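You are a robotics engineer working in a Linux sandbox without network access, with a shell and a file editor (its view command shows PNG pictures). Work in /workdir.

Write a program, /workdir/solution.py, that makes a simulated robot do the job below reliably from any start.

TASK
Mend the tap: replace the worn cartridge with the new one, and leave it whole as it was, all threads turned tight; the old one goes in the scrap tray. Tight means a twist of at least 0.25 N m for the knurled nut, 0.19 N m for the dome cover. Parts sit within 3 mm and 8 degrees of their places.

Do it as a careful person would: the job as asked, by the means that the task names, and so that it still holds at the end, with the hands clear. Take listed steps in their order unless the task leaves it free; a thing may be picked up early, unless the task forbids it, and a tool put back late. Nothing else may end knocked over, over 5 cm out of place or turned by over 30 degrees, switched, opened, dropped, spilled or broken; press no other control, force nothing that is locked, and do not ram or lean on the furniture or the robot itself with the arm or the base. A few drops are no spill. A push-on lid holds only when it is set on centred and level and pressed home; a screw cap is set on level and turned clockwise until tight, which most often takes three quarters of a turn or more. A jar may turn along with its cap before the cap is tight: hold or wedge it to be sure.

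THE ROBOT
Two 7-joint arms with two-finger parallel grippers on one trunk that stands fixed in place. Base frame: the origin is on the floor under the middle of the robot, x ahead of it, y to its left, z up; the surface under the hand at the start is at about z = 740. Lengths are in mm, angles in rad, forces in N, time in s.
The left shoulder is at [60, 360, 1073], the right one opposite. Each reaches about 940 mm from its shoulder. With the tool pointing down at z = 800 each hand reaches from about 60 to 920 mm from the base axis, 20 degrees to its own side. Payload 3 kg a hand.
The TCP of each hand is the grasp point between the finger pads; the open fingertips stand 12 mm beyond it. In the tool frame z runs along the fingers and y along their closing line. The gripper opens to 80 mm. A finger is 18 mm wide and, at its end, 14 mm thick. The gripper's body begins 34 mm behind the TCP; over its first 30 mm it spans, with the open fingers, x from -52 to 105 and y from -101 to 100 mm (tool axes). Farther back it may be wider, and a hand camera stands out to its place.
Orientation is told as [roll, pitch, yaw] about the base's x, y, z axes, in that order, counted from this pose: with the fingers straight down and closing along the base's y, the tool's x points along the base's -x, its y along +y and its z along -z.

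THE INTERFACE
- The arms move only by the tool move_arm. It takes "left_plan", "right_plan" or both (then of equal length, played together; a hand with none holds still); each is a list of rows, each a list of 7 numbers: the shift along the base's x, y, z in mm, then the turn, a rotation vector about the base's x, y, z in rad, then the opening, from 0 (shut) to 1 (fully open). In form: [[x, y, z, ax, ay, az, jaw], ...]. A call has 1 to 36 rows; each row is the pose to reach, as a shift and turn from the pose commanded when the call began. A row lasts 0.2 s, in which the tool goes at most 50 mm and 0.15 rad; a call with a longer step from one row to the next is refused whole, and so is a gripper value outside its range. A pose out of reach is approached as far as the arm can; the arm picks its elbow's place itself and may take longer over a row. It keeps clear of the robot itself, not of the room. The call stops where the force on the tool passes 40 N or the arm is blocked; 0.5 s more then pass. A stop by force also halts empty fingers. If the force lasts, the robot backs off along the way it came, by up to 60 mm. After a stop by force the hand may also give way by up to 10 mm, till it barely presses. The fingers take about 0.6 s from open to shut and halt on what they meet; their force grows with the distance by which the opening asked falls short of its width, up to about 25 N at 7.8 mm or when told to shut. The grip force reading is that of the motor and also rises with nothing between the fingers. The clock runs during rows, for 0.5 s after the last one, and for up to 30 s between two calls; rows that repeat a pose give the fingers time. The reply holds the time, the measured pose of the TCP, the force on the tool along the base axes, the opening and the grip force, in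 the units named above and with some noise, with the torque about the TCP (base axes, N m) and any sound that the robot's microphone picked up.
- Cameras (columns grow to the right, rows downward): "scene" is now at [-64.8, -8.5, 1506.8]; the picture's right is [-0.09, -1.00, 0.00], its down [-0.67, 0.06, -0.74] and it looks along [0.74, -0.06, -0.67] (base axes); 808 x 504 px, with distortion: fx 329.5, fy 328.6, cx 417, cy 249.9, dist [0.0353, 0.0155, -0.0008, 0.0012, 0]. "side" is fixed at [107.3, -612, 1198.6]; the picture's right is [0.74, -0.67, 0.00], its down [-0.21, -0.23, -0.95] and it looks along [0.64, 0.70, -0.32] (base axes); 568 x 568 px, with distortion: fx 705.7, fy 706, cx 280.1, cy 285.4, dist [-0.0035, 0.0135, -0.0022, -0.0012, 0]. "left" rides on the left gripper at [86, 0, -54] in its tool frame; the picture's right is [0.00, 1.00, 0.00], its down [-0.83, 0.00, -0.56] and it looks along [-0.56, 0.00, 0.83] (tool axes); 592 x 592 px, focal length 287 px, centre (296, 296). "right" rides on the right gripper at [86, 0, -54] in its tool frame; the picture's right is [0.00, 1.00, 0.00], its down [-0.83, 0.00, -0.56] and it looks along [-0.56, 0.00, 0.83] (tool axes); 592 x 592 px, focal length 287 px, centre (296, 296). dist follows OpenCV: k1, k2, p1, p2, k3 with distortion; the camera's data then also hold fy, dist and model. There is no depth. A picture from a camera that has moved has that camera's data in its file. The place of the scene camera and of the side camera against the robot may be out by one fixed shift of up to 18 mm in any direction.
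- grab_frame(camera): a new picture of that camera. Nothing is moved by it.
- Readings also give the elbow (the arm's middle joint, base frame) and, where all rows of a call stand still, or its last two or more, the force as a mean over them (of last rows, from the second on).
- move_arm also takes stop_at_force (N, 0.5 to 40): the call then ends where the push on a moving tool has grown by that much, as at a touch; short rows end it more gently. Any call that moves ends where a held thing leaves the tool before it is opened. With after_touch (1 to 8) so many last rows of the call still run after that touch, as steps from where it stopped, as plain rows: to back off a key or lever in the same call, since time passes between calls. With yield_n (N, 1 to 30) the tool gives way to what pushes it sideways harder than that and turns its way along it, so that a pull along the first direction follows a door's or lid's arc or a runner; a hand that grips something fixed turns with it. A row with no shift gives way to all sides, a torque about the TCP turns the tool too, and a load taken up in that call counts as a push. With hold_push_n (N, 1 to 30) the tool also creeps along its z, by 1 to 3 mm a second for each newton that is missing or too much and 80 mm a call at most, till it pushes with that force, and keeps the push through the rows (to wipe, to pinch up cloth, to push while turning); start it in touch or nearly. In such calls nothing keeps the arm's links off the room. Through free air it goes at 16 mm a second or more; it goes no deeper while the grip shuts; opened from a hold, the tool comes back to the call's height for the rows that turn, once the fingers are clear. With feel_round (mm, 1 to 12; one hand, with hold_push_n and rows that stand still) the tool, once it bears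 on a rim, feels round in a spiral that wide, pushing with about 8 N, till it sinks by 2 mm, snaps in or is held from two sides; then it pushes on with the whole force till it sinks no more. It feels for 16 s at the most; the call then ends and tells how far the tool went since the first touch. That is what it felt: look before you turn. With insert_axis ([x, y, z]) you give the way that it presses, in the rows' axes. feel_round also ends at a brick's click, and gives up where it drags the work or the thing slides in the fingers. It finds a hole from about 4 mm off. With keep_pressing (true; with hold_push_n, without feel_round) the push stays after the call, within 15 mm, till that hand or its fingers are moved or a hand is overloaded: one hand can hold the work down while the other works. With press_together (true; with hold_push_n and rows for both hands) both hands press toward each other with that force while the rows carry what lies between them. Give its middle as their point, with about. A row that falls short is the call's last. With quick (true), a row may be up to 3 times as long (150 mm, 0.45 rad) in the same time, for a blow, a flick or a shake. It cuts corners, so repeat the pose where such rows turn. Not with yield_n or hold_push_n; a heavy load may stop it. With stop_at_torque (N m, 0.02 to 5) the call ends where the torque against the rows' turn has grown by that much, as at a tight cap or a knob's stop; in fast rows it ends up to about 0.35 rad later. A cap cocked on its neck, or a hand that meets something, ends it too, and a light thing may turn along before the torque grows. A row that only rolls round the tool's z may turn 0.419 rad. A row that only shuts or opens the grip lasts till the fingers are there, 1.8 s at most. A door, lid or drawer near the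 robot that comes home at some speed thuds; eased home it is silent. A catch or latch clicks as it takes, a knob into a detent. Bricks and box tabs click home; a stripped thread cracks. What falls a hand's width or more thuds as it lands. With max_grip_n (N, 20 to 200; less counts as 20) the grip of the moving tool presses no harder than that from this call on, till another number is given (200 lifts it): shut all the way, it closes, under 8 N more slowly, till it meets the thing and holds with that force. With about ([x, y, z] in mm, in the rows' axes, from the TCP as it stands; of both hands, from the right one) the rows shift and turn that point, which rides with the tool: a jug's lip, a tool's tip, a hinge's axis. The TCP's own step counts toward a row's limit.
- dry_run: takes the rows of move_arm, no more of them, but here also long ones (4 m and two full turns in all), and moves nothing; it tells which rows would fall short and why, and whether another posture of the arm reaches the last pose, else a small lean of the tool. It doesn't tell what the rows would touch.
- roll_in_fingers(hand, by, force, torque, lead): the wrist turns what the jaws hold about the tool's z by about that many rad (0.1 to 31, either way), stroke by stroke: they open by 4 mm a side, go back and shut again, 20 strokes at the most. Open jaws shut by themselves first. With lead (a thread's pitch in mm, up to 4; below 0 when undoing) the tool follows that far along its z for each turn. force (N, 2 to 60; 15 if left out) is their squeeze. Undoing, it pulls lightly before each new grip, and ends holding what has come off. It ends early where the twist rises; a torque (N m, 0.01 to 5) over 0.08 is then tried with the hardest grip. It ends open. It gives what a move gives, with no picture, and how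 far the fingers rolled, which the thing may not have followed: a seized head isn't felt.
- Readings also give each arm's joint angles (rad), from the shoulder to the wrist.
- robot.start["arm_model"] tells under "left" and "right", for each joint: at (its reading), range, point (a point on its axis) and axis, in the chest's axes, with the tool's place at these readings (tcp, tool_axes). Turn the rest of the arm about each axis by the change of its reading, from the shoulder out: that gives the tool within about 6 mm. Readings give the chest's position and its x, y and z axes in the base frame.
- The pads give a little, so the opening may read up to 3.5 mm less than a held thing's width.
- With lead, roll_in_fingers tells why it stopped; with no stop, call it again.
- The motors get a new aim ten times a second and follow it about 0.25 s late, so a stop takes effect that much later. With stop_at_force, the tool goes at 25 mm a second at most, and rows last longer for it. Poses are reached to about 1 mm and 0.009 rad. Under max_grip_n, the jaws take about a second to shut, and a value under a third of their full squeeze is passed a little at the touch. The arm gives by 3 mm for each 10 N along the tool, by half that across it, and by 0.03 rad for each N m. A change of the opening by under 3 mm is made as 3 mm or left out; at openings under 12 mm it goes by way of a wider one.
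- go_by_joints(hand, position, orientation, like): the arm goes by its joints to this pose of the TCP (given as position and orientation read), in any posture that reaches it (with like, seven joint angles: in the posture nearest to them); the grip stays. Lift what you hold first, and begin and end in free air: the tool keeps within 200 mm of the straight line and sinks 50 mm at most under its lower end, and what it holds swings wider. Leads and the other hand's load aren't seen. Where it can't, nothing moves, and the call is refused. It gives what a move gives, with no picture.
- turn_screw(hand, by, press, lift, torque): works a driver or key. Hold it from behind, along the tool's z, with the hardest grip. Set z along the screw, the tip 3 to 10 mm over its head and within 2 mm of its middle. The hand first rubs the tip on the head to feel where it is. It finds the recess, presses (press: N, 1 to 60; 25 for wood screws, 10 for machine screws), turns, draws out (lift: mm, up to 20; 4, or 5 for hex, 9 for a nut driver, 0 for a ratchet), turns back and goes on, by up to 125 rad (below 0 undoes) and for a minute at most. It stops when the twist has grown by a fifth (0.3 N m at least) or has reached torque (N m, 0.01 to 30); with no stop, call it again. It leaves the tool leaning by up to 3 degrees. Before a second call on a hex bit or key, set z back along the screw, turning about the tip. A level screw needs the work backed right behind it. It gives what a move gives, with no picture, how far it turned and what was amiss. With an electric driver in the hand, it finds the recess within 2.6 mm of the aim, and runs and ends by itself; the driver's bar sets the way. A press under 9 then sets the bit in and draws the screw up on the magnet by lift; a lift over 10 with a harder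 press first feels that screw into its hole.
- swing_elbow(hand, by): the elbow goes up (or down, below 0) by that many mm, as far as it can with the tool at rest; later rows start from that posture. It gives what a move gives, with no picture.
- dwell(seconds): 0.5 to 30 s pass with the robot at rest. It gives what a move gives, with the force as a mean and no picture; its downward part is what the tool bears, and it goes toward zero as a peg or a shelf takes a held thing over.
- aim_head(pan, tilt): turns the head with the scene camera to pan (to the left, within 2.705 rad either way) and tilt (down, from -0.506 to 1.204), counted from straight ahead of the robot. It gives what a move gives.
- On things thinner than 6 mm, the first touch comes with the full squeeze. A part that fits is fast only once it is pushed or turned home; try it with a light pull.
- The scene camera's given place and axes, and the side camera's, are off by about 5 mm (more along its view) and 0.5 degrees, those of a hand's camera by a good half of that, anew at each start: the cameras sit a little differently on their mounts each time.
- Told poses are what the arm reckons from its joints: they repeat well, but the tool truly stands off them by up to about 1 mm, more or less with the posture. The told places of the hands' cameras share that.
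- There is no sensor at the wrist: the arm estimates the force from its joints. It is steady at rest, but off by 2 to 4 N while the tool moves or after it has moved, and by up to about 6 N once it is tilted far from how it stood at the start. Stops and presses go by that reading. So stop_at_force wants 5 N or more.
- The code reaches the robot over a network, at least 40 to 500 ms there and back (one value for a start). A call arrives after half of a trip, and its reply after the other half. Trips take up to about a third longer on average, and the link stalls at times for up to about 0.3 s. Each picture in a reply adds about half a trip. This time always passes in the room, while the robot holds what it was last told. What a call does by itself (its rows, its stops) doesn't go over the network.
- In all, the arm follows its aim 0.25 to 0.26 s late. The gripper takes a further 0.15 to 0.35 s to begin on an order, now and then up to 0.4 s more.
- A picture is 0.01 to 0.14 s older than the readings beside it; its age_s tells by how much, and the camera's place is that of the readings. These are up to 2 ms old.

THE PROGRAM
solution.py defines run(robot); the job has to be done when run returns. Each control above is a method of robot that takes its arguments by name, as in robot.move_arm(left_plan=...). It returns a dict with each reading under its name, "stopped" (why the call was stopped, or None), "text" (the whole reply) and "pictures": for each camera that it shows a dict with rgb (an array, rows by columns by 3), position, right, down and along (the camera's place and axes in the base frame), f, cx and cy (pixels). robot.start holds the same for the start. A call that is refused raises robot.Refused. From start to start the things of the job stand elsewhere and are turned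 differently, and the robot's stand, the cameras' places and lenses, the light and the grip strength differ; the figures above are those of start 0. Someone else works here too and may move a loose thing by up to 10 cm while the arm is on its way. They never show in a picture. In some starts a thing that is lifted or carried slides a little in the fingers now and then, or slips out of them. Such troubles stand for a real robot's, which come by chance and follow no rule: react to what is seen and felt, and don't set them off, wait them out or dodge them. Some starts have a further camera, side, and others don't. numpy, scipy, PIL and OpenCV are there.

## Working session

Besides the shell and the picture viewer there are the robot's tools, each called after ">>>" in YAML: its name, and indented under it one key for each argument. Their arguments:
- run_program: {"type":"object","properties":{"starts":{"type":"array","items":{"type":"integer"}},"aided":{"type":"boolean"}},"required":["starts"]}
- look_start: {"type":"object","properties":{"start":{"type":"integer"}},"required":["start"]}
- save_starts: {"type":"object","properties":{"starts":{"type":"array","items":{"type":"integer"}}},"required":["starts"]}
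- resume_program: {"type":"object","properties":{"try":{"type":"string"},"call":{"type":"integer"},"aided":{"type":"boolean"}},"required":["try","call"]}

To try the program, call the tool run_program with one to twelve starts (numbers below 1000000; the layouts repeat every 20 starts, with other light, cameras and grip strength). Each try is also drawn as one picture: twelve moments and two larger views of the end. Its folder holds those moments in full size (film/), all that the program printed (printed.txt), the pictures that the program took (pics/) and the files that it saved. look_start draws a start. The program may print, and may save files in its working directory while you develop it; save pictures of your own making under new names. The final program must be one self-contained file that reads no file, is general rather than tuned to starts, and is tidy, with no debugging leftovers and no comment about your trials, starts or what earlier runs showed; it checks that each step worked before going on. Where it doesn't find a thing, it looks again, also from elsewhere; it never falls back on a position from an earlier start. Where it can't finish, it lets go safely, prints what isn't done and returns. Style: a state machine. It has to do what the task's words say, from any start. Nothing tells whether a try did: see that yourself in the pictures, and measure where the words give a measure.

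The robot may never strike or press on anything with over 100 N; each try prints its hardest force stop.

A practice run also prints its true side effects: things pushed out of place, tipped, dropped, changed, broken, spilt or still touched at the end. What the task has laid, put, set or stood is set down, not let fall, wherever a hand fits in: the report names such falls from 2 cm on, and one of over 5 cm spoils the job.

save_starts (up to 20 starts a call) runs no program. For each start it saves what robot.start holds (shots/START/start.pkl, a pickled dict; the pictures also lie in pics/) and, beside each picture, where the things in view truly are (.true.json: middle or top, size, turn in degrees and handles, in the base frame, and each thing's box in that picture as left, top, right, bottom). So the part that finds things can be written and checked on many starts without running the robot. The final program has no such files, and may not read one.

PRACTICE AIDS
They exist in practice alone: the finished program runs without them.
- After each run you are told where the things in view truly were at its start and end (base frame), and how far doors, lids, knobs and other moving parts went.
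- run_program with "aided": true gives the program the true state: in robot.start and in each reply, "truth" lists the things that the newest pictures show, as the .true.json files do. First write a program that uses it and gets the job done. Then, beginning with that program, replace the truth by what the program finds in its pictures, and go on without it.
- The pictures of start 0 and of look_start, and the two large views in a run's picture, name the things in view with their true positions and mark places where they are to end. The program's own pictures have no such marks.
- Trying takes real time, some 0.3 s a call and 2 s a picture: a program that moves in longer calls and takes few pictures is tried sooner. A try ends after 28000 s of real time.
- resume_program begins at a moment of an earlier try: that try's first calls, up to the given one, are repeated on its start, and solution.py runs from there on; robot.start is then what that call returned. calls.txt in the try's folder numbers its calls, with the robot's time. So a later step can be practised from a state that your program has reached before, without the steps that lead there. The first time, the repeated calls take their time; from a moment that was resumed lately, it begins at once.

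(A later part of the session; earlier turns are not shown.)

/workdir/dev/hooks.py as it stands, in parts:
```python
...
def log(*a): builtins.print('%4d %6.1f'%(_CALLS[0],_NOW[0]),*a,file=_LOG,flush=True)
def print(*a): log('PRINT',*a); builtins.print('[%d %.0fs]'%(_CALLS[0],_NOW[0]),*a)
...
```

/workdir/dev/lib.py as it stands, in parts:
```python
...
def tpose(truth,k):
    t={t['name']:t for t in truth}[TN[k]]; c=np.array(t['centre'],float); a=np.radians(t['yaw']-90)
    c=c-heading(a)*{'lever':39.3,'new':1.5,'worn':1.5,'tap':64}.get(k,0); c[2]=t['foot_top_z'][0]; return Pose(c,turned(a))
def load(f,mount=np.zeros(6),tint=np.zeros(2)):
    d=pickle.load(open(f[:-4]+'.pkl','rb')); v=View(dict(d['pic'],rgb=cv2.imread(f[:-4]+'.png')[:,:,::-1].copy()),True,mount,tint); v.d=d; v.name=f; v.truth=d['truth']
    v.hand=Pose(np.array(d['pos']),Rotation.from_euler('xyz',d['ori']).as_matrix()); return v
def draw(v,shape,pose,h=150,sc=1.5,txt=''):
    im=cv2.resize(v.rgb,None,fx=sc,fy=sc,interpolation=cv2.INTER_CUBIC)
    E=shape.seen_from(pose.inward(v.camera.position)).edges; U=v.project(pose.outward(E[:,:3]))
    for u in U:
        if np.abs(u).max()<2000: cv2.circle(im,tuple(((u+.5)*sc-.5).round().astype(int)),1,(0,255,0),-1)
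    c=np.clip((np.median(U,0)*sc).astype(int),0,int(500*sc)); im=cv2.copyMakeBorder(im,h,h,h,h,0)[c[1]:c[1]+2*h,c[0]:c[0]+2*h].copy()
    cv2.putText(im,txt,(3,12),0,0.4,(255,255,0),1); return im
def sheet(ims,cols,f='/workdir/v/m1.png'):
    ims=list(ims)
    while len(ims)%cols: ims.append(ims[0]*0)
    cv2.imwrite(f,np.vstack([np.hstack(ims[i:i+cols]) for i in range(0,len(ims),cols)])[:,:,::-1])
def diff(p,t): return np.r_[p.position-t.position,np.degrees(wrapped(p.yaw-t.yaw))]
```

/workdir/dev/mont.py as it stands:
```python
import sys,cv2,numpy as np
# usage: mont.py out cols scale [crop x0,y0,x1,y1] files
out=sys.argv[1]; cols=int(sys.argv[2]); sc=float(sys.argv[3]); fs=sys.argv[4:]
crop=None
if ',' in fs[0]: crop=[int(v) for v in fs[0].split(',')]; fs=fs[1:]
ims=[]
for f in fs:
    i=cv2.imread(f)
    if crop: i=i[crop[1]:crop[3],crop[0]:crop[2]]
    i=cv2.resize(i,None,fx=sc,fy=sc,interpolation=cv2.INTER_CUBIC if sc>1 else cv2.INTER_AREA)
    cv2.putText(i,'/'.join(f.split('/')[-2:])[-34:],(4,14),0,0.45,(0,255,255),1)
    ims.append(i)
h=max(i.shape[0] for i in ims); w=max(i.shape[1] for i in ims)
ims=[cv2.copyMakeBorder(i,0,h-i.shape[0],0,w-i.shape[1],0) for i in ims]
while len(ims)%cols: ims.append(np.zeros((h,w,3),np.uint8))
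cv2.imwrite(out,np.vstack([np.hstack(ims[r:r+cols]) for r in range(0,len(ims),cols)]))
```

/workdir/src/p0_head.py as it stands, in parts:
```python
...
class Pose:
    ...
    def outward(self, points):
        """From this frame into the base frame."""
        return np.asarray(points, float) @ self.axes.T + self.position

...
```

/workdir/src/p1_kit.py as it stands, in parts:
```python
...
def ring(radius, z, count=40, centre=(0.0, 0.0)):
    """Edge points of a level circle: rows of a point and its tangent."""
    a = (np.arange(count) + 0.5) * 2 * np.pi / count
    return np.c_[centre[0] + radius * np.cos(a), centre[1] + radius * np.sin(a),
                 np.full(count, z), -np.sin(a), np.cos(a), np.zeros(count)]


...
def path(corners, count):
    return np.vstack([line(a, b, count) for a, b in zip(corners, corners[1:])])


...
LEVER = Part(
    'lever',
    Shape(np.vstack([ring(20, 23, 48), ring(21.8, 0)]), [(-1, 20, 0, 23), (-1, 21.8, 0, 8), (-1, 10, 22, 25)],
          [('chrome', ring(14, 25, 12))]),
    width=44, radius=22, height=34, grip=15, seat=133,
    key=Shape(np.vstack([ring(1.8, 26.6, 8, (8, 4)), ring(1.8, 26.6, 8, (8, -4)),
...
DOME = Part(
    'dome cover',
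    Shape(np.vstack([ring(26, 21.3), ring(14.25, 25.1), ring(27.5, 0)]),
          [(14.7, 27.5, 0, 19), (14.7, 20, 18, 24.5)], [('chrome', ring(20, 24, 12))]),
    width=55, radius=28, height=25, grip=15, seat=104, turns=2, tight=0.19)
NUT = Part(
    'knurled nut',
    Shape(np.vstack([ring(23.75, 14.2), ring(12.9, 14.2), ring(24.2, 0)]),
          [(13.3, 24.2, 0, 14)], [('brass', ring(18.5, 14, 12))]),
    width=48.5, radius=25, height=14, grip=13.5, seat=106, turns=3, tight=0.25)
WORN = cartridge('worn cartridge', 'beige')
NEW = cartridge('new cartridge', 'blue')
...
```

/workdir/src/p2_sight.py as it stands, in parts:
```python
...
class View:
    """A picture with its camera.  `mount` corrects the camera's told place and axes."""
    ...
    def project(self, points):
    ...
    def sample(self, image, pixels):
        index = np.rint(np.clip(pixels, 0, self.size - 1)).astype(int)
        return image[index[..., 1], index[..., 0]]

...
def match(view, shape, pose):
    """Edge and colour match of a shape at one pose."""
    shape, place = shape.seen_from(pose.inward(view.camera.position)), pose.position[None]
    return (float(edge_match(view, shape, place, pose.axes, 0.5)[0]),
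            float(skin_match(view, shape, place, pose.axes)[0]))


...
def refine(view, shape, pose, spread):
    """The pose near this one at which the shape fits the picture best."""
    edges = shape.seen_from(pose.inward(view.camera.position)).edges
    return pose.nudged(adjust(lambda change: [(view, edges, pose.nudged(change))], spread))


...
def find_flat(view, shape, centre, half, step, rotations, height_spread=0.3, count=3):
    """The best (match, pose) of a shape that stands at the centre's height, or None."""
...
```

```bash
cd /workdir; awk '$1>=36 && $1<=80' runs/017_start10/log.txt | cut -c1-220; for s in 0 1 2 3 4 5 6 8 9 15 19; do echo "-- $s"; grep -B3 -m1 "heard: pop" runs/017_start$s/log.txt | cut -c1-190 | sed 's/.*->//' ; done
```

```text
  36   57.3    picture left
  36   57.3 TRAY [619.2 -84.  752.3] yaw 89.8 tilt 0.0 ERR [-0.8  1.   0.3] -90.2 truetilt 0
  36   57.3 STATE CHOOSE None left
  36   57.3 STATE TAKE_OFF lever left
  38   62.4    move l 15 [-91.2 509.8 -10. ] -0.00  -> [497.8, 417.4, 971.6] [-0.003, -0.002, -0.405] F [-1.0, 0.4, 0.7] Mz 0.02 op 79.6 0.1 
  39   62.4    picture left
  39   62.4 SPOT [480.2 425.  752.1]
  41   68.6    move l 23 [  72.  -171.9  -20. ] -2.74  -> [569.8, 245.5, 952.0] [-0.005, -0.004, -3.136] F [0.1, -1.4, 0.1] Mz -0.03 op 79.6 0.2 
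  42   68.6    picture left
  42   68.6 TAP [640.5 245.7 752.1] yaw -179.9 tilt 0.0 ERR [0.5 0.7 0.1] 0.1 truetilt 0 [0.77, 0.94]
  43   71.0    move l 2 [69.8  0.4  0. ] 0.00  -> [639.8, 246.1, 951.2] [-0.003, -0.004, -3.133] F [-0.9, -0.9, 0.6] Mz -0.18 op 59.7 0.0 
  44   72.0    move l 1 [  0.   0. -15.] 0.00  -> [639.9, 246.6, 936.7] [-0.005, -0.004, -3.133] F [-0.9, -1.3, 0.0] Mz -0.02 op 59.7 0.1 
  45   74.8    move l 10 [  0.   0. -37.] 0.00 {'stop_at_force': 10} -> [640.2, 246.2, 899.4] [-0.003, -0.004, -3.133] F [-0.4, -0.6, 1.3] Mz 0.09 op 59.7 0.0 
  46   77.0    move l 2 [0. 0. 0.] 0.00 {'max_grip_n': 200} -> [640.6, 245.3, 899.9] [-0.003, -0.002, -3.133] F [4.3, -3.2, 1.4] Mz 0.02 op 43.3 42.8 
  47   78.2    move l 2 [0.  0.  2.5] 0.00  -> [640.5, 245.3, 899.9] [-0.003, -0.002, -3.133] F [5.9, -3.4, -3.3] Mz 0.02 op 43.3 43.3 
  48   79.4    move l 2 [0.  0.  2.5] 0.00  -> [640.1, 245.3, 900.1] [-0.003, -0.002, -3.133] F [4.1, -4.0, -9.2] Mz 0.04 op 43.3 42.8 
  49   80.6    move l 2 [0.  0.  2.5] 0.00  -> [638.6, 245.5, 900.7] [-0.002, -0.004, -3.133] F [3.0, -4.5, -13.2] Mz 0.0 op 43.3 43.1 
  50   81.8    move l 2 [0.  0.  2.5] 0.00  -> [638.9, 246.2, 902.3] [-0.002, -0.004, -3.133] F [-1.7, 0.7, -21.1] Mz -0.04 op 43.3 43.1 
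  51   83.0    move l 2 [0.  0.  2.5] 0.00  -> [639.9, 246.5, 906.0] [0.0, 0.0, -3.133] F [-2.0, -0.6, -21.3] Mz -0.12 op 43.3 43.3 
  52   85.7    move l 9 [  0.    0.  -12.7] 0.00  -> [644.2, 246.2, 904.1] [0.0, 0.007, -3.134] F [7.8, 1.0, 0.1] Mz -0.23 op 43.3 43.2 
  53   87.7    move l 2 [0. 0. 0.] 0.00  -> [644.6, 246.0, 904.1] [0.0, 0.007, -3.134] F [0.1, 0.4, -0.3] Mz -0.11 op 56.2 0.1 
  53   87.7 PRINT TAKE_OFF: the lever does not come off
  53   87.7 STATE RECOVER lever left
  54   88.9    move l 2 [ 0.  0. 48.] 0.00  -> [639.7, 245.6, 947.0] [0.004, -0.007, -3.135] F [0.7, 0.9, 0.5] Mz 0.02 op 56.2 0.1 
  55   89.9    move l 1 [4.9 0.4 5.1] 0.00  -> [645.1, 246.5, 952.5] [-0.007, 0.0, -3.135] F [-0.6, -1.0, 0.7] Mz -0.01 op 56.2 0.1 
  55   89.9 STATE CHOOSE lever left
  55   89.9 STATE TAKE_OFF lever left
  57   92.7    move l 8 [-184.5  179.2   20. ] 0.00  -> [460.2, 425.1, 972.9] [-0.003, 0.002, -3.136] F [-0.6, -0.4, 0.2] Mz -0.22 op 56.2 0.1 
  58   92.7 TRUTH MOVED dome cover [640.0, 245.0, 869.0] -90.0 -> [651.0, 246.0, 869.0] -90.0 0
  58   92.7 TRUTH MOVED old mixer tap [576.0, 245.0, 810.0] -90.0 -> [587.0, 246.0, 810.0] -90.0 0
  58   92.7    picture left
  58   92.7 SPOT [480.1 425.3 752.1]
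  60   95.8    move l 7 [ 110.4 -179.7  -20. ] -0.01  -> [571.2, 245.3, 952.7] [-0.009, -0.004, -3.135] F [-1.2, -0.5, -0.6] Mz -0.01 op 56.2 0.0 
  61   95.8    picture left
  63   98.4    move l 4 [ 70.    0.1 100. ] 0.00  -> [640.7, 246.4, 1053.5] [-0.007, -0.004, 3.14] F [-1.6, 0.0, -0.6] Mz -0.09 op 56.2 0.0 
  64   99.4    move l 1 [-0.2 -0.7 -1.4] 0.00  -> [640.7, 245.5, 1052.0] [0.002, -0.002, -3.135] F [0.1, 0.3, -0.8] Mz -0.05 op 56.2 0.0 
  65   99.4    picture left
  67  103.0    move l 4 [ -58.6    0.5 -100. ] 0.00  -> [581.9, 246.0, 951.3] [0.002, -0.002, -3.135] F [-1.2, -1.9, 0.4] Mz -0.04 op 56.2 0.1 
  68  103.0    picture left
  68  103.0 TAP [651.7 246.7 752.1] yaw 179.9 tilt 0.0 ERR [0.7 0.7 0.1] -0.1 truetilt 0 [0.77, 0.94]
  69  105.4    move l 2 [69.9  0.5  0. ] 0.00  -> [651.4, 246.5, 951.5] [0.002, -0.002, -3.135] F [-1.1, -0.5, 0.7] Mz -0.14 op 60.2 0.1 
  70  106.4    move l 1 [  0.   0. -15.] 0.00  -> [651.5, 246.0, 936.5] [0.002, -0.002, -3.135] F [-0.5, -0.8, 0.8] Mz 0.07 op 60.2 0.0 
  71  109.2    move l 10 [  0.   0. -37.] 0.00 {'stop_at_force': 10} -> [651.7, 245.9, 899.2] [0.002, -0.002, -3.135] F [-0.2, -0.9, 0.3] Mz 0.02 op 60.2 0.0 
  72  111.4    move l 2 [0. 0. 0.] 0.00 {'max_grip_n': 200} -> [651.7, 246.3, 899.2] [0.002, -0.002, -3.135] F [-0.1, -0.8, 0.2] Mz 0.07 op 43.3 43.0 
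  73  112.6    move l 2 [0.  0.  2.5] 0.00  -> [651.7, 246.3, 899.2] [0.002, -0.002, -3.135] F [1.3, -1.6, -7.6] Mz 0.07 op 43.3 42.5 
  74  113.8    move l 2 [0.  0.  2.5] 0.00  -> [651.7, 246.3, 899.2] [0.002, -0.003, -3.135] F [0.6, -2.0, -14.1] Mz 0.07 op 43.3 43.3 
  75  115.1    move l 2 [0.  0.  2.5] 0.00  -> [651.8, 246.8, 899.8] [0.002, -0.002, -3.131] F [-1.9, 0.0, -19.9] Mz -0.02 op 43.3 43.1 
  76  116.3    move l 2 [0.  0.  2.5] 0.00  -> [652.0, 246.2, 902.8] [0.002, 0.0, -3.136] F [-0.8, 0.0, -20.8] Mz -0.19 op 43.3 42.7 
  77  117.5    move l 2 [0.  0.  2.5] 0.00  -> [651.8, 246.4, 904.8] [0.002, -0.002, -3.135] F [-0.9, 0.8, -21.7] Mz -0.16 op 43.3 42.3 
  78  120.1    move l 9 [  0.    0.  -13.4] 0.00  -> [656.3, 246.5, 902.6] [0.002, 0.006, -3.133] F [6.6, 0.1, -0.8] Mz -0.17 op 43.3 42.7 
  79  122.2    move l 2 [0. 0. 0.] 0.00  -> [656.3, 246.3, 903.0] [0.002, 0.007, -3.133] F [-0.6, -0.2, 1.0] Mz -0.13 op 56.2 0.1 
  79  122.2 PRINT TAKE_OFF: the lever does not come off
  79  122.2 STATE RECOVER lever left
  80  123.4    move l 2 [ 0.   0.  49.1] -0.00  -> [651.4, 245.7, 948.0] [0.003, -0.002, -3.133] F [0.4, -1.2, 0.4] Mz -0.16 op 56.2 0.0 
-- 0
 [691.4, 95.0, 900.1] [-0.008, -0.002, 3.138] F [4.0, 2.1, -8.5] Mz 0.08 op 43.7 25.2 
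 [690.6, 94.7, 900.5] [-0.007, -0.003, 3.14] F [3.2, 2.3, -10.6] Mz 0.05 op 43.7 25.2 
 [689.4, 94.7, 901.3] [-0.007, -0.003, 3.14] F [1.1, 2.8, -14.7] Mz 0.05 op 43.7 25.4 
 [690.6, 94.2, 911.9] [-0.002, 0.0, 3.138] F [-0.3, 3.7, -2.0] Mz -0.21 op 43.7 24.6 ['heard: pop']
-- 1
 [691.0, 44.9, 899.9] [0.002, 0.0, 3.133] F [-0.6, 2.0, -6.9] Mz -0.04 op 43.4 36.9 
 [691.0, 44.9, 899.9] [0.002, 0.0, 3.133] F [0.5, 1.5, -10.4] Mz -0.03 op 43.4 37.4 
 [690.6, 44.9, 900.2] [0.002, 0.0, 3.133] F [0.7, 1.1, -13.4] Mz -0.04 op 43.4 37.3 
 [691.2, 44.2, 908.1] [0.003, 0.002, 3.133] F [-7.6, 3.3, -2.1] Mz -0.3 op 43.4 37.0 ['heard: pop']
-- 2
 [640.0, 143.7, 899.6] [0.0, 0.003, -3.14] F [1.0, 0.7, 1.0] Mz 0.11 op 60.1 0.0 
 [640.1, 144.7, 899.8] [-0.004, 0.003, -3.14] F [1.0, 3.4, 1.3] Mz 0.02 op 43.6 39.6 
 [640.1, 144.7, 899.8] [-0.004, 0.003, -3.14] F [2.3, 2.8, -5.9] Mz 0.03 op 43.6 40.0 
 [640.0, 143.7, 904.6] [-0.004, 0.003, -3.14] F [-0.2, 1.7, -1.4] Mz -0.13 op 43.6 40.2 ['heard: pop']
-- 3
 [640.4, 94.6, 900.7] [-0.003, -0.003, 3.14] F [-0.6, 3.6, 1.0] Mz 0.01 op 43.3 41.6 
 [640.4, 94.6, 900.7] [-0.003, -0.003, 3.14] F [0.2, 0.8, -4.6] Mz 0.05 op 43.3 42.2 
 [640.4, 94.6, 900.7] [-0.003, -0.003, 3.14] F [0.2, 0.8, -13.1] Mz 0.05 op 43.3 42.0 
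 [640.9, 93.9, 909.5] [-0.003, -0.002, 3.14] F [-1.4, 2.7, 0.5] Mz -0.06 op 43.3 42.2 ['heard: pop']
-- 4
 [590.0, 94.7, 900.3] [-0.005, 0.0, 3.138] F [1.9, 0.1, 0.9] Mz 0.17 op 43.3 42.7 
 [590.0, 94.7, 900.3] [-0.005, 0.0, 3.138] F [2.5, -0.3, -4.7] Mz 0.17 op 43.3 43.2 
 [590.0, 94.7, 900.3] [-0.003, 0.0, 3.138] F [3.0, -1.0, -13.3] Mz 0.17 op 43.3 42.8 
 [590.5, 94.1, 909.5] [-0.002, 0.003, 3.138] F [-0.8, 0.0, -2.9] Mz 0.17 op 43.3 43.2 ['heard: pop']
-- 5
 [689.9, 95.2, 900.0] [-0.002, 0.002, -3.136] F [-0.5, -0.7, 0.1] Mz 0.13 op 60.1 0.0 
 [689.9, 95.6, 900.4] [-0.004, 0.002, -3.136] F [-0.5, -1.4, 0.2] Mz 0.15 op 43.5 27.1 
 [689.9, 95.6, 900.4] [-0.004, 0.002, -3.136] F [0.6, -2.5, -7.2] Mz 0.16 op 43.5 26.6 
 [689.8, 95.6, 905.1] [-0.004, 0.002, -3.136] F [0.0, 0.1, -1.6] Mz -0.03 op 43.5 26.8 ['heard: pop']
-- 6
 [590.8, 244.0, 900.7] [-0.003, -0.002, 3.137] F [3.8, 3.5, -0.2] Mz 0.05 op 43.4 34.0 
 [590.8, 244.0, 900.7] [-0.003, -0.004, 3.137] F [2.1, 0.8, -5.3] Mz 0.08 op 43.4 33.8 
 [590.8, 244.0, 900.7] [-0.003, -0.004, 3.137] F [1.9, 3.1, -13.3] Mz 0.06 op 43.4 33.7 
 [590.9, 243.8, 908.8] [-0.003, 0.0, 3.137] F [0.8, 0.7, -1.1] Mz -0.01 op 43.4 33.8 ['heard: pop']
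-- 8
 [591.6, 145.7, 900.7] [-0.003, 0.0, -3.142] F [-0.3, 1.4, -0.6] Mz -0.16 op 43.3 35.1 
 [591.6, 145.7, 900.7] [-0.003, 0.0, -3.142] F [1.3, 0.8, -5.0] Mz -0.15 op 43.3 34.6 
 [591.6, 145.7, 900.7] [-0.003, 0.0, -3.142] F [3.5, -0.5, -12.0] Mz -0.16 op 43.3 35.3 
 [591.9, 145.2, 908.1] [-0.003, 0.002, -3.142] F [-0.2, 0.2, -1.2] Mz -0.07 op 43.3 35.2 ['heard: pop']
-- 9
 [688.9, 96.0, 899.9] [-0.007, 0.005, -3.142] F [-1.7, 1.5, 0.9] Mz 0.0 op 43.5 33.9 
 [688.9, 96.0, 899.9] [-0.005, 0.005, -3.142] F [0.4, 1.2, -4.8] Mz 0.0 op 43.5 33.9 
 [688.9, 96.0, 899.9] [-0.005, 0.005, -3.142] F [1.8, 0.7, -8.4] Mz 0.0 op 43.5 34.3 
 [689.0, 95.4, 907.3] [-0.007, 0.007, -3.142] F [-0.3, 0.3, -1.5] Mz -0.2 op 43.5 33.5 ['heard: pop']
-- 15
 [640.4, 44.8, 900.2] [0.003, 0.005, 3.129] F [4.0, -5.3, -10.7] Mz 0.0 op 43.4 33.0 
 [639.8, 45.3, 900.5] [0.003, 0.004, 3.135] F [2.9, -5.1, -13.3] Mz 0.1 op 43.4 32.8 
 [639.3, 45.7, 901.0] [0.002, 0.0, 3.136] F [1.0, -4.1, -16.5] Mz 0.18 op 43.4 33.1 
 [640.8, 46.3, 912.5] [0.002, 0.005, 3.13] F [0.8, -0.7, -1.2] Mz -0.1 op 43.4 33.3 ['heard: pop']
-- 19
 [689.2, 94.6, 900.1] [-0.002, 0.0, 3.14] F [-0.3, 3.5, 0.7] Mz 0.07 op 43.6 31.9 
 [689.2, 94.6, 900.1] [-0.002, 0.0, 3.14] F [0.5, 3.3, -3.7] Mz 0.07 op 43.6 31.7 
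 [689.1, 94.6, 900.1] [-0.002, -0.002, 3.14] F [2.1, 2.0, -10.0] Mz 0.08 op 43.6 32.3 
 [689.3, 94.2, 907.3] [-0.002, 0.0, 3.14] F [-0.8, 4.2, -1.0] Mz -0.01 op 43.6 31.7 ['heard: pop']
```

View /workdir/runs/017_start10/film.png

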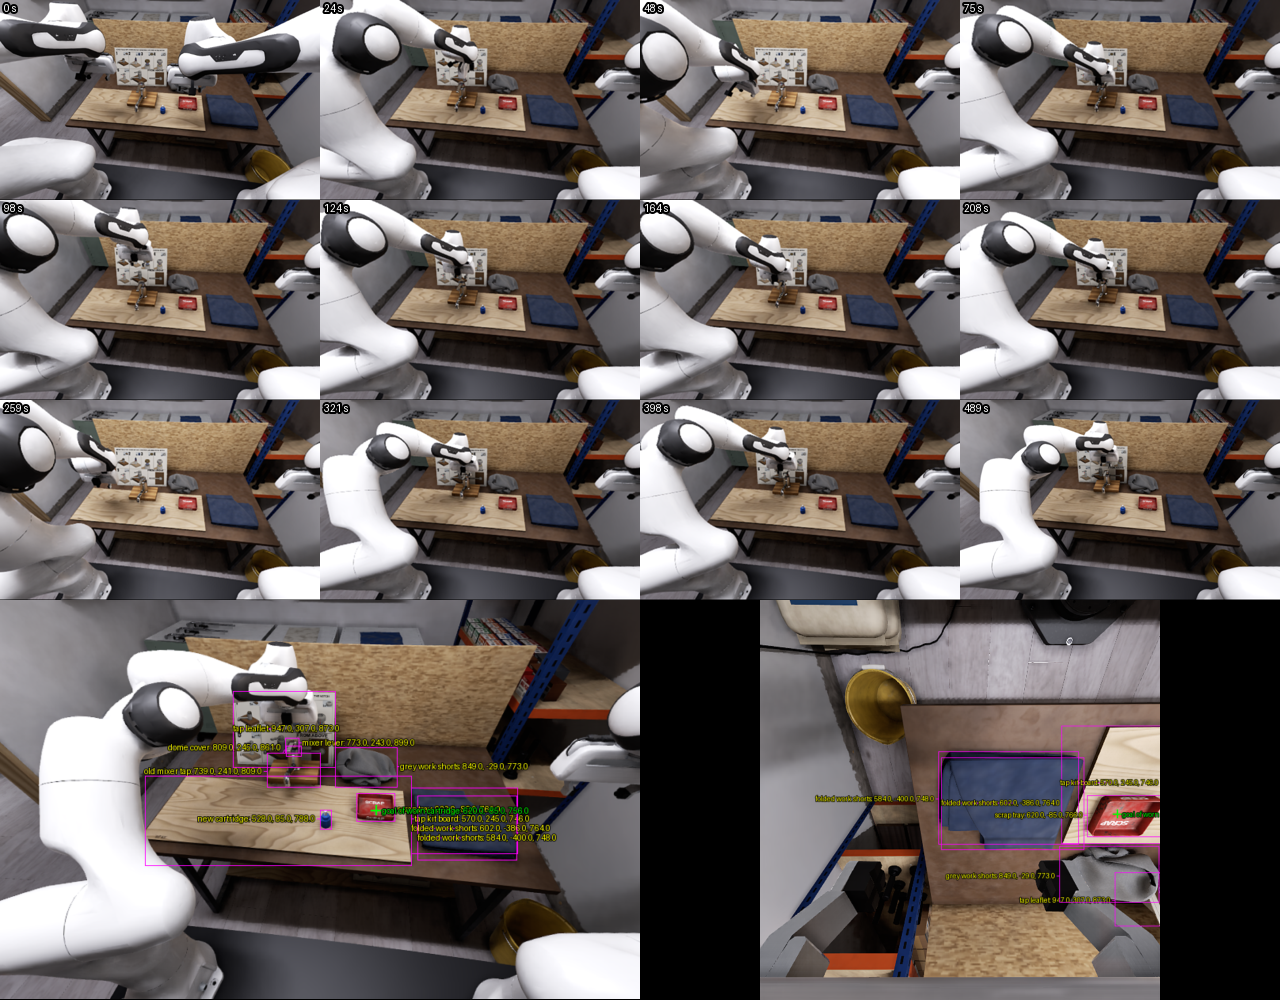

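```bash
cd /workdir && cat dev/lib.py; grep -n -A8 "STATE PICK_UP knurled" runs/017_start6/log.txt | head -14 | cut -c1-200; grep -B8 -m1 "not home" runs/017_start0/log.txt | cut -c1-200;  grep -B8 -m1 "not home" runs/017_start5/log.txt | cut -c1-200; grep -B6 -m1 "not home" runs/017_start9/log.txt | cut -c1-200
```

```text
import glob,pickle,time,json,sys
for _f in sorted(glob.glob('/workdir/src/p[0-9]*.py')): exec(compile(open(_f).read(),_f,'exec'),globals())
np.set_printoptions(precision=2,suppress=True,linewidth=170)
PARTS={'lever':LEVER,'dome':DOME,'nut':NUT,'worn':WORN,'new':NEW}
TN={'lever':'mixer lever','dome':'dome cover','nut':'knurled nut','worn':'worn cartridge','new':'new cartridge','tray':'scrap tray','tap':'old mixer tap'}
def tpose(truth,k):
    t={t['name']:t for t in truth}[TN[k]]; c=np.array(t['centre'],float); a=np.radians(t['yaw']-90)
    c=c-heading(a)*{'lever':39.3,'new':1.5,'worn':1.5,'tap':64}.get(k,0); c[2]=t['foot_top_z'][0]; return Pose(c,turned(a))
def load(f,mount=np.zeros(6),tint=np.zeros(2)):
    d=pickle.load(open(f[:-4]+'.pkl','rb')); v=View(dict(d['pic'],rgb=cv2.imread(f[:-4]+'.png')[:,:,::-1].copy()),True,mount,tint); v.d=d; v.name=f; v.truth=d['truth']
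    v.hand=Pose(np.array(d['pos']),Rotation.from_euler('xyz',d['ori']).as_matrix()); return v
def draw(v,shape,pose,h=150,sc=1.5,txt=''):
    im=cv2.resize(v.rgb,None,fx=sc,fy=sc,interpolation=cv2.INTER_CUBIC)
    E=shape.seen_from(pose.inward(v.camera.position)).edges; U=v.project(pose.outward(E[:,:3]))
    for u in U:
        if np.abs(u).max()<2000: cv2.circle(im,tuple(((u+.5)*sc-.5).round().astype(int)),1,(0,255,0),-1)
    c=np.clip((np.median(U,0)*sc).astype(int),0,int(500*sc)); im=cv2.copyMakeBorder(im,h,h,h,h,0)[c[1]:c[1]+2*h,c[0]:c[0]+2*h].copy()
    cv2.putText(im,txt,(3,12),0,0.4,(255,255,0),1); return im
def sheet(ims,cols,f='/workdir/v/m1.png'):
    ims=list(ims)
    while len(ims)%cols: ims.append(ims[0]*0)
    cv2.imwrite(f,np.vstack([np.hstack(ims[i:i+cols]) for i in range(0,len(ims),cols)])[:,:,::-1])
def diff(p,t): return np.r_[p.position-t.position,np.degrees(wrapped(p.yaw-t.yaw))]
267: 239  321.9 STATE PICK_UP knurled nut left
268- 241  324.5    move l 8 [-63.4 237.1   0. ] 0.00  -> [597.3, 467.4, 952.8] [-0.002, -0.003, -0.203] F [1.2, 1.7, 0.5] Mz 0.15 op 36.6 0.1 
269- 242  324.5    picture left
270- 244  326.1    move l 3 [-84.2  17.7  40. ] 0.00  -> [513.0, 485.0, 992.8] [0.0, -0.003, -0.201] F [1.0, 1.8, 0.5] Mz 0.07 op 36.6 0.0 
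271- 245  326.1    picture left
272- 247  327.7    move l 3 [ 84.8 -18.  -40. ] -0.00  -> [598.0, 467.1, 952.7] [0.0, 0.0, -0.201] F [0.0, 2.3, 1.0] Mz -0.02 op 36.6 0.1 
273- 248  327.7    picture left
274- 250  329.5    move l 4 [-72.6 108.2  40. ] -0.00  -> [525.0, 575.0, 993.1] [0.0, -0.003, -0.201] F [0.1, 0.6, -0.3] Mz 0.09 op 36.6 0.1 
275- 251  329.5    picture left
--
289: 266  341.9 STATE PICK_UP knurled nut left
290- 268  346.0    move l 16 [ 77.9 552.5 -40.1] 0.00  -> [597.4, 467.8, 952.8] [-0.005, -0.002, -0.204] F [0.0, 0.1, 1.2] Mz 0.03 op 36.6 0.0 
291- 269  346.0    picture left
292- 271  347.5    move l 3 [-84.3  17.2  40. ] 0.00  -> [513.3, 485.2, 992.0] [-0.004, -0.004, -0.202] F [0.9, 1.9, -0.6] Mz 0.15 op 36.6 0.1 
 258  477.6    move l 29 [  0.    0.  -43.2] 0.00 {'stop_at_force': 8} -> [692.4, 94.6, 882.4] [-0.005, -0.002, 0.124] F [-1.1, 0.3, 7.2] Mz -0.18 op 24.1 24.8 
 258  477.6 SINK True foot [ 0.3 -0.5  0.9]
 258  477.6 STATE FASTEN new cartridge left
 259  479.6    move l 2 [0. 0. 0.] 0.00  -> [692.4, 94.6, 882.4] [-0.004, 0.0, 0.124] F [1.0, 0.0, 1.1] Mz -0.18 op 37.0 0.1 
 260  481.2    move l 3 [ 0.   0.  73.1] 0.00  -> [692.4, 94.9, 952.4] [-0.004, -0.002, 0.124] F [0.6, 0.8, -0.7] Mz -0.13 op 37.0 0.1 
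 262  483.1    move l 2 [67.4  7.3  0. ] 0.00  -> [759.7, 102.3, 951.4] [-0.002, 0.002, 0.124] F [0.0, 0.5, 1.4] Mz -0.04 op 37.0 0.1 
 263  483.1    picture left
 263  483.1 TAP [690.1  93.5 752. ] yaw 180.0 tilt 0.0 ERR [ 0.1 -0.5  0. ] -0.0 truetilt 0 [0.8, 0.91]
 263  483.1 PRINT The new cartridge is not home; it comes off again.
 291  401.8    move l 29 [  0.    0.  -43.1] 0.00 {'stop_at_force': 8} -> [690.4, 95.7, 882.8] [-0.009, 0.002, 1.335] F [1.7, -0.7, 4.6] Mz -0.12 op 23.7 27.0 
 291  401.8 SINK True foot [ 0.3  0.2 -1. ]
 291  401.8 STATE FASTEN new cartridge left
 292  403.6    move l 2 [0. 0. 0.] 0.00  -> [690.3, 95.7, 882.7] [-0.007, 0.002, 1.335] F [1.2, -1.0, 1.0] Mz -0.11 op 36.7 0.0 
 293  404.9    move l 3 [ 0.   0.  71.5] 0.00  -> [690.2, 95.4, 952.7] [-0.007, 0.003, 1.335] F [0.5, 0.3, 0.4] Mz -0.12 op 36.7 0.1 
 295  406.0    move l 2 [15.4 68.   0. ] 0.00  -> [705.2, 163.7, 952.8] [-0.007, 0.005, 1.333] F [1.3, -1.3, -0.2] Mz -0.08 op 36.7 0.2 
 296  406.0    picture left
 296  406.0 TAP [689.6  95.6 752.7] yaw -180.0 tilt 0.0 ERR [0.6 0.6 0.7] 0.0 truetilt 0 [0.75, 0.87]
 296  406.0 PRINT The new cartridge is not home; it comes off again.
 253  376.7 STATE FASTEN new cartridge right
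 254  378.2    move r 2 [0. 0. 0.] 0.00  -> [689.2, 95.3, 880.6] [0.0, -0.002, 0.405] F [-3.5, -1.0, 4.3] Mz 0.06 op 36.9 0.0 
 255  379.6    move r 3 [ 0.   0.  71.7] 0.00  -> [689.3, 95.6, 951.3] [0.0, -0.002, 0.405] F [-1.2, -2.5, -0.8] Mz -0.08 op 36.9 0.1 
 257  383.0    move r 13 [ 31.4 -63.3   0. ] -1.50  -> [720.1, 32.7, 951.8] [0.002, 0.0, -1.093] F [-0.9, -0.5, 0.9] Mz 0.05 op 36.9 0.1 
 258  383.0    picture right
 258  383.0 TAP [689.  94. 752.] yaw 179.3 tilt 0.0 ERR [-1. -1.  0.] -0.7 truetilt 0 [0.75, 0.92]
 258  383.0 PRINT The new cartridge is not home; it comes off again.
```

```bash
cd /workdir && ls runs/017_start6/pics | head -5; ls runs/017_start6 | head -8; cat >> dev/lib.py <<'EOF'
import os
BYNAME={p.name:p for p in (LEVER,DOME,NUT,WORN,NEW)}
def shot(run,call):
    """view of the picture taken at this call of a dev run"""
    run=run if '/' in run else '/workdir/runs/'+run
    m=pickle.load(open('%s/m%03d.pkl'%(run,call),'rb'))
    calls=sorted(int(os.path.basename(f)[1:-4]) for f in glob.glob(run+'/m[0-9]*.pkl'))
    files=sorted(f for f in glob.glob(run+'/pics/*.png') if not os.path.basename(f).startswith('000_'))
    f=[f for f in files if int(os.path.basename(f).split('_')[0])==call] or [files[calls.index(call)+len(files)-len(calls)]]
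    pic=json.load(open(f[0][:-4]+'.json')); pic['rgb']=cv2.imread(f[0])[:,:,::-1].copy()
    v=View(pic,m['cam']!='scene',m['mount'] if m['mount'] is not None else np.zeros(6),m['tint'] if m['tint'] is not None else np.zeros(2))
    v.m=m; v.truth=m['truth']; v.file=f[0]; v.stack=[BYNAME[n] for n in m['stack']]; v.tap=m['tap'] and Pose(*m['tap']); v.hand=m['hand'] and Pose(*m['hand']); v.held=m['held'] and Pose(*m['held']); v.part=BYNAME.get(m['part'])
    return v
def calls_of(run): return sorted(int(os.path.basename(f)[1:-4]) for f in glob.glob('/workdir/runs/'+run+'/m[0-9]*.pkl'))
EOF
cat > /tmp/t.py <<'EOF'
exec(open('/workdir/dev/lib.py').read())
ims=[]
import re
for s in (0,1,2,3,4,6,8,9):
    run='017_start%d'%s
    L=open('/workdir/runs/%s/log.txt'%run).read().split('\n')
    i=[k for k,l in enumerate(L) if 'STATE PICK_UP knurled' in l][0]
    c=[int(l.split()[0]) for l in L[i:] if 'picture' in l][0]
    v=shot(run,c); t=tpose(v.truth,'nut')
    f=find_flat(v,NUT.shape,t.position,120,2.0,[np.eye(3)])
    px=v.project(t.outward(ring(18.5,14,12)[:,:3]))
    print(s,c,v.file,f[0],diff(f[1],t),match(v,NUT.shape,refine(v,NUT.shape,t,[1,1,.3,0,0,0])),np.median(v.sample(v.tint,px),0),np.median(v.sample(v.rgb,px),0),v.m['tint'])
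    ims.append(draw(v,NUT.shape,t,120,2,str(s)))
sheet(ims,4)
EOF
python /tmp/t.py
```

```text
000_left.json
000_left.png
000_right.json
000_right.png
000_scene.json
calls.txt
film
film.png
log.txt
m001.pkl
m004.pkl
m007.pkl
m008.pkl
0 318 /workdir/runs/017_start0/pics/318_left.png (0.39317932048186277, 0.16666666666666666) [  81.23  -60.29   -0.   -178.  ] (0.0, 0.0) [0.03 0.07] [233. 215. 185.] [0.04 0.08]Traceback (most recent call last):
  File "/tmp/t.py", line 12, in <module>
    print(s,c,v.file,f[0],diff(f[1],t),match(v,NUT.shape,refine(v,NUT.shape,t,[1,1,.3,0,0,0])),np.median(v.sample(v.tint,px),0),np.median(v.sample(v.rgb,px),0),v.m['tint'])
                     ~^^^
TypeError: 'NoneType' object is not subscriptable
```

```bash
cd /workdir && python - <<'EOF'
exec(open('/workdir/dev/lib.py').read())
v=shot('017_start6',242); print([(t['name'],t.get('centre'),t.get('foot_top_z')) for t in v.truth]); print(v.camera.position)
EOF
grep -E "SPOT|STATE|HELD knurled" runs/017_start6/log.txt | head -30 | cut -c1-160; python dev/mont.py v/m1.png 2 1 runs/017_start6/pics/242_left.png runs/017_start6/pics/245_left.png runs/017_start0/pics/318_left.png runs/017_start0/pics/321_left.png
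```

```text
[('new cartridge', [589.0, 245.0, 866.0], [830.0, 902.0]), ('knurled nut', [513.0, 485.0, 759.0], [752.0, 766.0]), ('dome cover', [591.0, 425.0, 764.0], [752.0, 777.0]), ('mixer lever', [467.0, 410.0, 769.0], [752.0, 786.0]), ('scrap', None, None), ('tap leaflet', [818.0, 376.0, 873.0], [740.0, 1005.0]), ('old mixer tap', [527.0, 245.0, 810.0], [752.0, 868.0]), ('tap kit board', [520.0, 245.0, 746.0], [740.0, 752.0]), ('folded work shorts', [552.0, -386.0, 764.0], [756.0, 772.0]), ('folded work shorts', [534.0, -400.0, 748.0], [737.0, 758.0])]
[ 513.07  486.6  1008.16]
   0    0.0 STATE FIND_TAP None left
   4    7.3 STATE MEASURE None left
  19   26.2 SPOT [432.4 405.3 750.4]
  26   38.9 STATE FIND_KIT None left
  39   50.0 STATE CHOOSE None left
  39   50.0 STATE TAKE_OFF lever left
  42   53.8 SPOT [432.5 425.3 752.8]
  54   70.7 STATE PUT_DOWN lever left
  65   88.1 STATE CHOOSE lever left
  65   88.1 STATE TAKE_OFF dome cover left
  68   90.0 SPOT [592.2 423.9 752.8]
 109  152.9 STATE PUT_DOWN dome cover left
 120  167.1 STATE CHOOSE dome cover left
 120  167.1 STATE TAKE_OFF knurled nut left
 123  168.5 SPOT [513.4 484.6 752.8]
 176  246.9 HELD knurled nut True [ 1.  -0.2 -0.6] tilt 0.2 | [592.5 243.9 908.3] yaw 179.7 tilt 0.1 ERR [ 0.5 -1.1  1.3] -23.3 truetilt 0
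 176  246.9 STATE PUT_DOWN knurled nut left
 181  252.1 HELD knurled nut True [ 0.8  0.3 -0.7] tilt 0.3 | [514.4 484.7 793. ] yaw 156.9 tilt 0.4 ERR [ 1.4 -0.3  1. ] -24.1 truetilt 0
 187  261.3 STATE CHOOSE knurled nut left
 187  261.3 STATE TAKE_OFF worn cartridge left
 196  273.0 STATE PUT_DOWN worn cartridge left
 210  289.5 STATE CHOOSE worn cartridge left
 210  289.5 STATE PICK_UP new cartridge left
 222  299.9 STATE SEAT new cartridge left
 234  317.6 STATE FASTEN new cartridge left
 239  321.9 STATE CHOOSE new cartridge left
 239  321.9 STATE PICK_UP knurled nut left
 266  341.9 STATE RECOVER knurled nut left
 266  341.9 STATE CHOOSE knurled nut left
 266  341.9 STATE PICK_UP knurled nut left[ WARN:0@0.006] global loadsave.cpp:275 findDecoder imread_('runs/017_start6/pics/242_left.png'): can't open/read file: check file path/integrity
Traceback (most recent call last):
  File "/workdir/dev/mont.py", line 10, in <module>
    i=cv2.resize(i,None,fx=sc,fy=sc,interpolation=cv2.INTER_CUBIC if sc>1 else cv2.INTER_AREA)
cv2.error: OpenCV(4.12.0) /io/opencv/modules/imgproc/src/resize.cpp:4208: error: (-215:Assertion failed) !ssize.empty() in function 'resize'
```

View /workdir/v/m1.png

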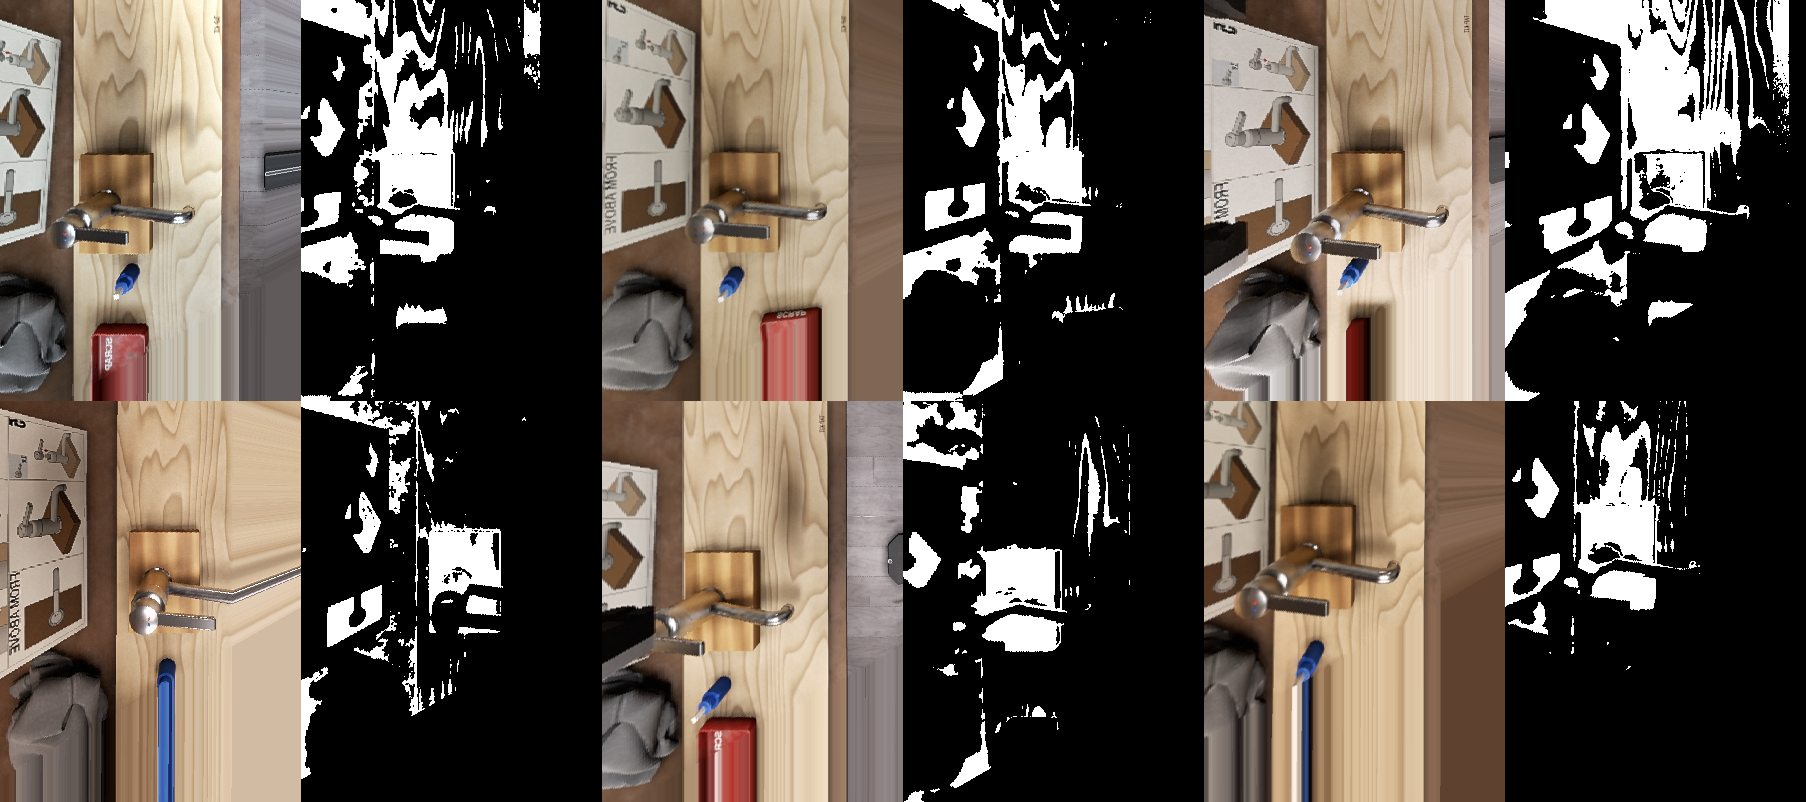

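```bash
cd /workdir && ls runs/017_start6/pics/*.png | xargs -n1 basename | tr '\n' ' '; echo; ls runs/017_start6/m*.pkl | xargs -n1 basename | tr '\n' ' '; head -12 runs/017_start6/calls.txt | cut -c1-120; du -sh runs; df -h /workdir | tail -1
```

```text
000_left.png 000_right.png 000_scene.png 000_side.png 001_left.png 005_left.png 009_left.png 010_left.png 012_left.png 015_left.png 017_left.png 020_left.png 023_left.png 037_left.png 040_left.png 043_left.png 047_left.png 050_left.png 054_left.png 065_left.png 071_left.png 082_left.png 086_left.png 132_left.png 138_left.png 148_left.png 151_left.png 207_left.png 213_left.png 223_left.png 229_left.png 233_left.png 238_left.png 247_left.png 252_left.png 257_left.png 261_left.png 264_left.png 275_left.png 278_left.png 282_left.png 285_left.png 288_left.png 291_left.png 294_left.png 297_left.png 300_left.png 303_left.png 307_left.png 310_left.png 313_left.png 316_left.png 319_left.png 322_left.png 325_left.png 328_left.png 331_left.png 335_left.png 338_left.png 341_left.png 344_left.png 348_left.png 352_left.png 355_left.png 358_left.png 362_left.png 365_left.png 368_left.png 371_left.png 374_left.png 377_left.png 380_left.png 383_left.png 386_left.png 389_left.png 393_left.png 397_left.png 400_left.png 403_left.png 406_left.png 409_left.png 413_left.png 416_left.png 419_left.png 422_left.png 426_left.png 429_left.png 432_left.png 435_left.png 438_left.png 441_left.png 444_left.png 447_left.png 450_left.png 454_left.png 459_left.png 462_left.png 465_left.png 468_left.png 471_left.png 474_left.png 477_left.png 480_left.png 483_left.png 486_left.png 491_left.png 495_left.png 498_left.png 502_left.png 506_left.png 509_left.png 512_left.png 515_left.png 519_left.png 522_left.png 525_left.png 528_left.png 531_left.png 534_left.png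 537_left.png 540_left.png 543_left.png 546_left.png 549_left.png 553_left.png 556_left.png 559_left.png 562_left.png 565_left.png 569_left.png 573_left.png 576_left.png 579_left.png 582_left.png 585_left.png 588_left.png 592_left.png 595_left.png 598_left.png 601_left.png 604_left.png 607_left.png 610_left.png 613_left.png 616_left.png 619_left.png 622_left.png 625_left.png 629_left.png 632_left.png 635_left.png 638_left.png 641_left.png 644_left.png 647_left.png 650_left.png 
m001.pkl m004.pkl m007.pkl m008.pkl m010.pkl m012.pkl m014.pkl m016.pkl m019.pkl m030.pkl m033.pkl m036.pkl m039.pkl m042.pkl m045.pkl m054.pkl m059.pkl m068.pkl m071.pkl m109.pkl m114.pkl m123.pkl m126.pkl m176.pkl m181.pkl m190.pkl m196.pkl m200.pkl m204.pkl m213.pkl m217.pkl m222.pkl m226.pkl m229.pkl m239.pkl m242.pkl m245.pkl m248.pkl m251.pkl m254.pkl m257.pkl m260.pkl m263.pkl m266.pkl m269.pkl m272.pkl m275.pkl m278.pkl m281.pkl m284.pkl m287.pkl m290.pkl m293.pkl m296.pkl m299.pkl m302.pkl m305.pkl m309.pkl m313.pkl m316.pkl m319.pkl m322.pkl m325.pkl m328.pkl m331.pkl m334.pkl m337.pkl m340.pkl m343.pkl m346.pkl m349.pkl m352.pkl m356.pkl m359.pkl m362.pkl m365.pkl m368.pkl m372.pkl m375.pkl m378.pkl m381.pkl m384.pkl m387.pkl m390.pkl m393.pkl m396.pkl m399.pkl m402.pkl m405.pkl m408.pkl m412.pkl m416.pkl m419.pkl m422.pkl m425.pkl m428.pkl m431.pkl m434.pkl m437.pkl m440.pkl m443.pkl m447.pkl m451.pkl m454.pkl m458.pkl m462.pkl m465.pkl m468.pkl m471.pkl m474.pkl m477.pkl m480.pkl m483.pkl m486.pkl m489.pkl m492.pkl m495.pkl m498.pkl m501.pkl m504.pkl m507.pkl m510.pkl m513.pkl m516.pkl m519.pkl m523.pkl m527.pkl m530.pkl m533.pkl m536.pkl m539.pkl m542.pkl m545.pkl m548.pkl m551.pkl m554.pkl m557.pkl m560.pkl m563.pkl m566.pkl m569.pkl m572.pkl m575.pkl m578.pkl m581.pkl m584.pkl m587.pkl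 m590.pkl m593.pkl m596.pkl m599.pkl m602.pkl 1 0.1 s grab_frame
2 5.5 s move_arm
3 7.3 s move_arm
4 7.4 s grab_frame
5 8.4 s dry_run
6 10.8 s move_arm
7 10.8 s grab_frame
8 11.0 s grab_frame
9 15.6 s move_arm
10 15.7 s grab_frame
11 18.3 s move_arm
12 18.4 s grab_frame
1.3G	runs
/dev/vda        252G  2.8G   79G   4% /
```

```bash
cd /workdir && python - <<'EOF'
s=open('dev/lib.py').read()
s=s.replace("f=[f for f in files if int(os.path.basename(f).split('_')[0])==call] or [files[calls.index(call)+len(files)-len(calls)]]","files.sort(key=lambda f:int(os.path.basename(f).split('_')[0])); f=[files[calls.index(call)+len(files)-len(calls)]]")
open('dev/lib.py','w').write(s)
EOF
sed -i 's/f\[0\],diff(f\[1\],t)/f and (np.round(f[0],2),diff(f[1],t))/; s/v.file,//' /tmp/t.py; python /tmp/t.py
```

```text
0 318 (array([0.98, 0.17]), array([  -0.35,   -0.84,    0.11, -178.  ])) (0.9803552083725119, 0.16666666666666666) [-0.04 -0.05] [255. 255. 246.] [0.04 0.08]
1 258 (array([0.38, 0.  ]), array([  99.29,  -70.18,    0.02, -180.  ])) (0.9769215729424505, 0.0) [-0.09 -0.12] [255.  254.5 254. ] [0.09 0.12]
2 245 (array([0.99, 0.25]), array([   0.35,   -0.91,    0.11, -174.  ])) (0.9896655325501567, 0.3333333333333333) [-0.02  0.14] [249.  217.  158.5] [0.14 0.16]
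3 241 (array([0.98, 0.58]), array([  1.43,  -0.69,   0.08, 179.  ])) (0.9701761916666441, 0.5833333333333334) [0.   0.22] [229.5 207.5 137.5] [0.1  0.17]
4 267 (array([0.98, 0.42]), array([ -0.82,   1.22,   0.1 , 179.  ])) (0.981556412006855, 0.4166666666666667) [0.02 0.2 ] [215.5 195.5 145. ] [0.07 0.08]
6 242 (array([0.98, 0.08]), array([  1.27,   0.06,   0.12, 179.  ])) (0.9834465759340489, 0.08333333333333333) [-0.12 -0.15] [254.  254.5 236.5] [0.12 0.22]
8 241 (array([0.99, 0.33]), array([  -0.05,    0.12,    0.11, -176.  ])) (0.9894331384736195, 0.3333333333333333) [-0.02  0.16] [221. 197. 136.] [0.13 0.19]
9 312 (array([0.98, 0.08]), array([  -0.98,    0.45,    0.09, -177.  ])) (0.9799669508598182, 0.08333333333333333) [-0.1  -0.09] [255.  254.5 240.5] [0.1  0.15]
```

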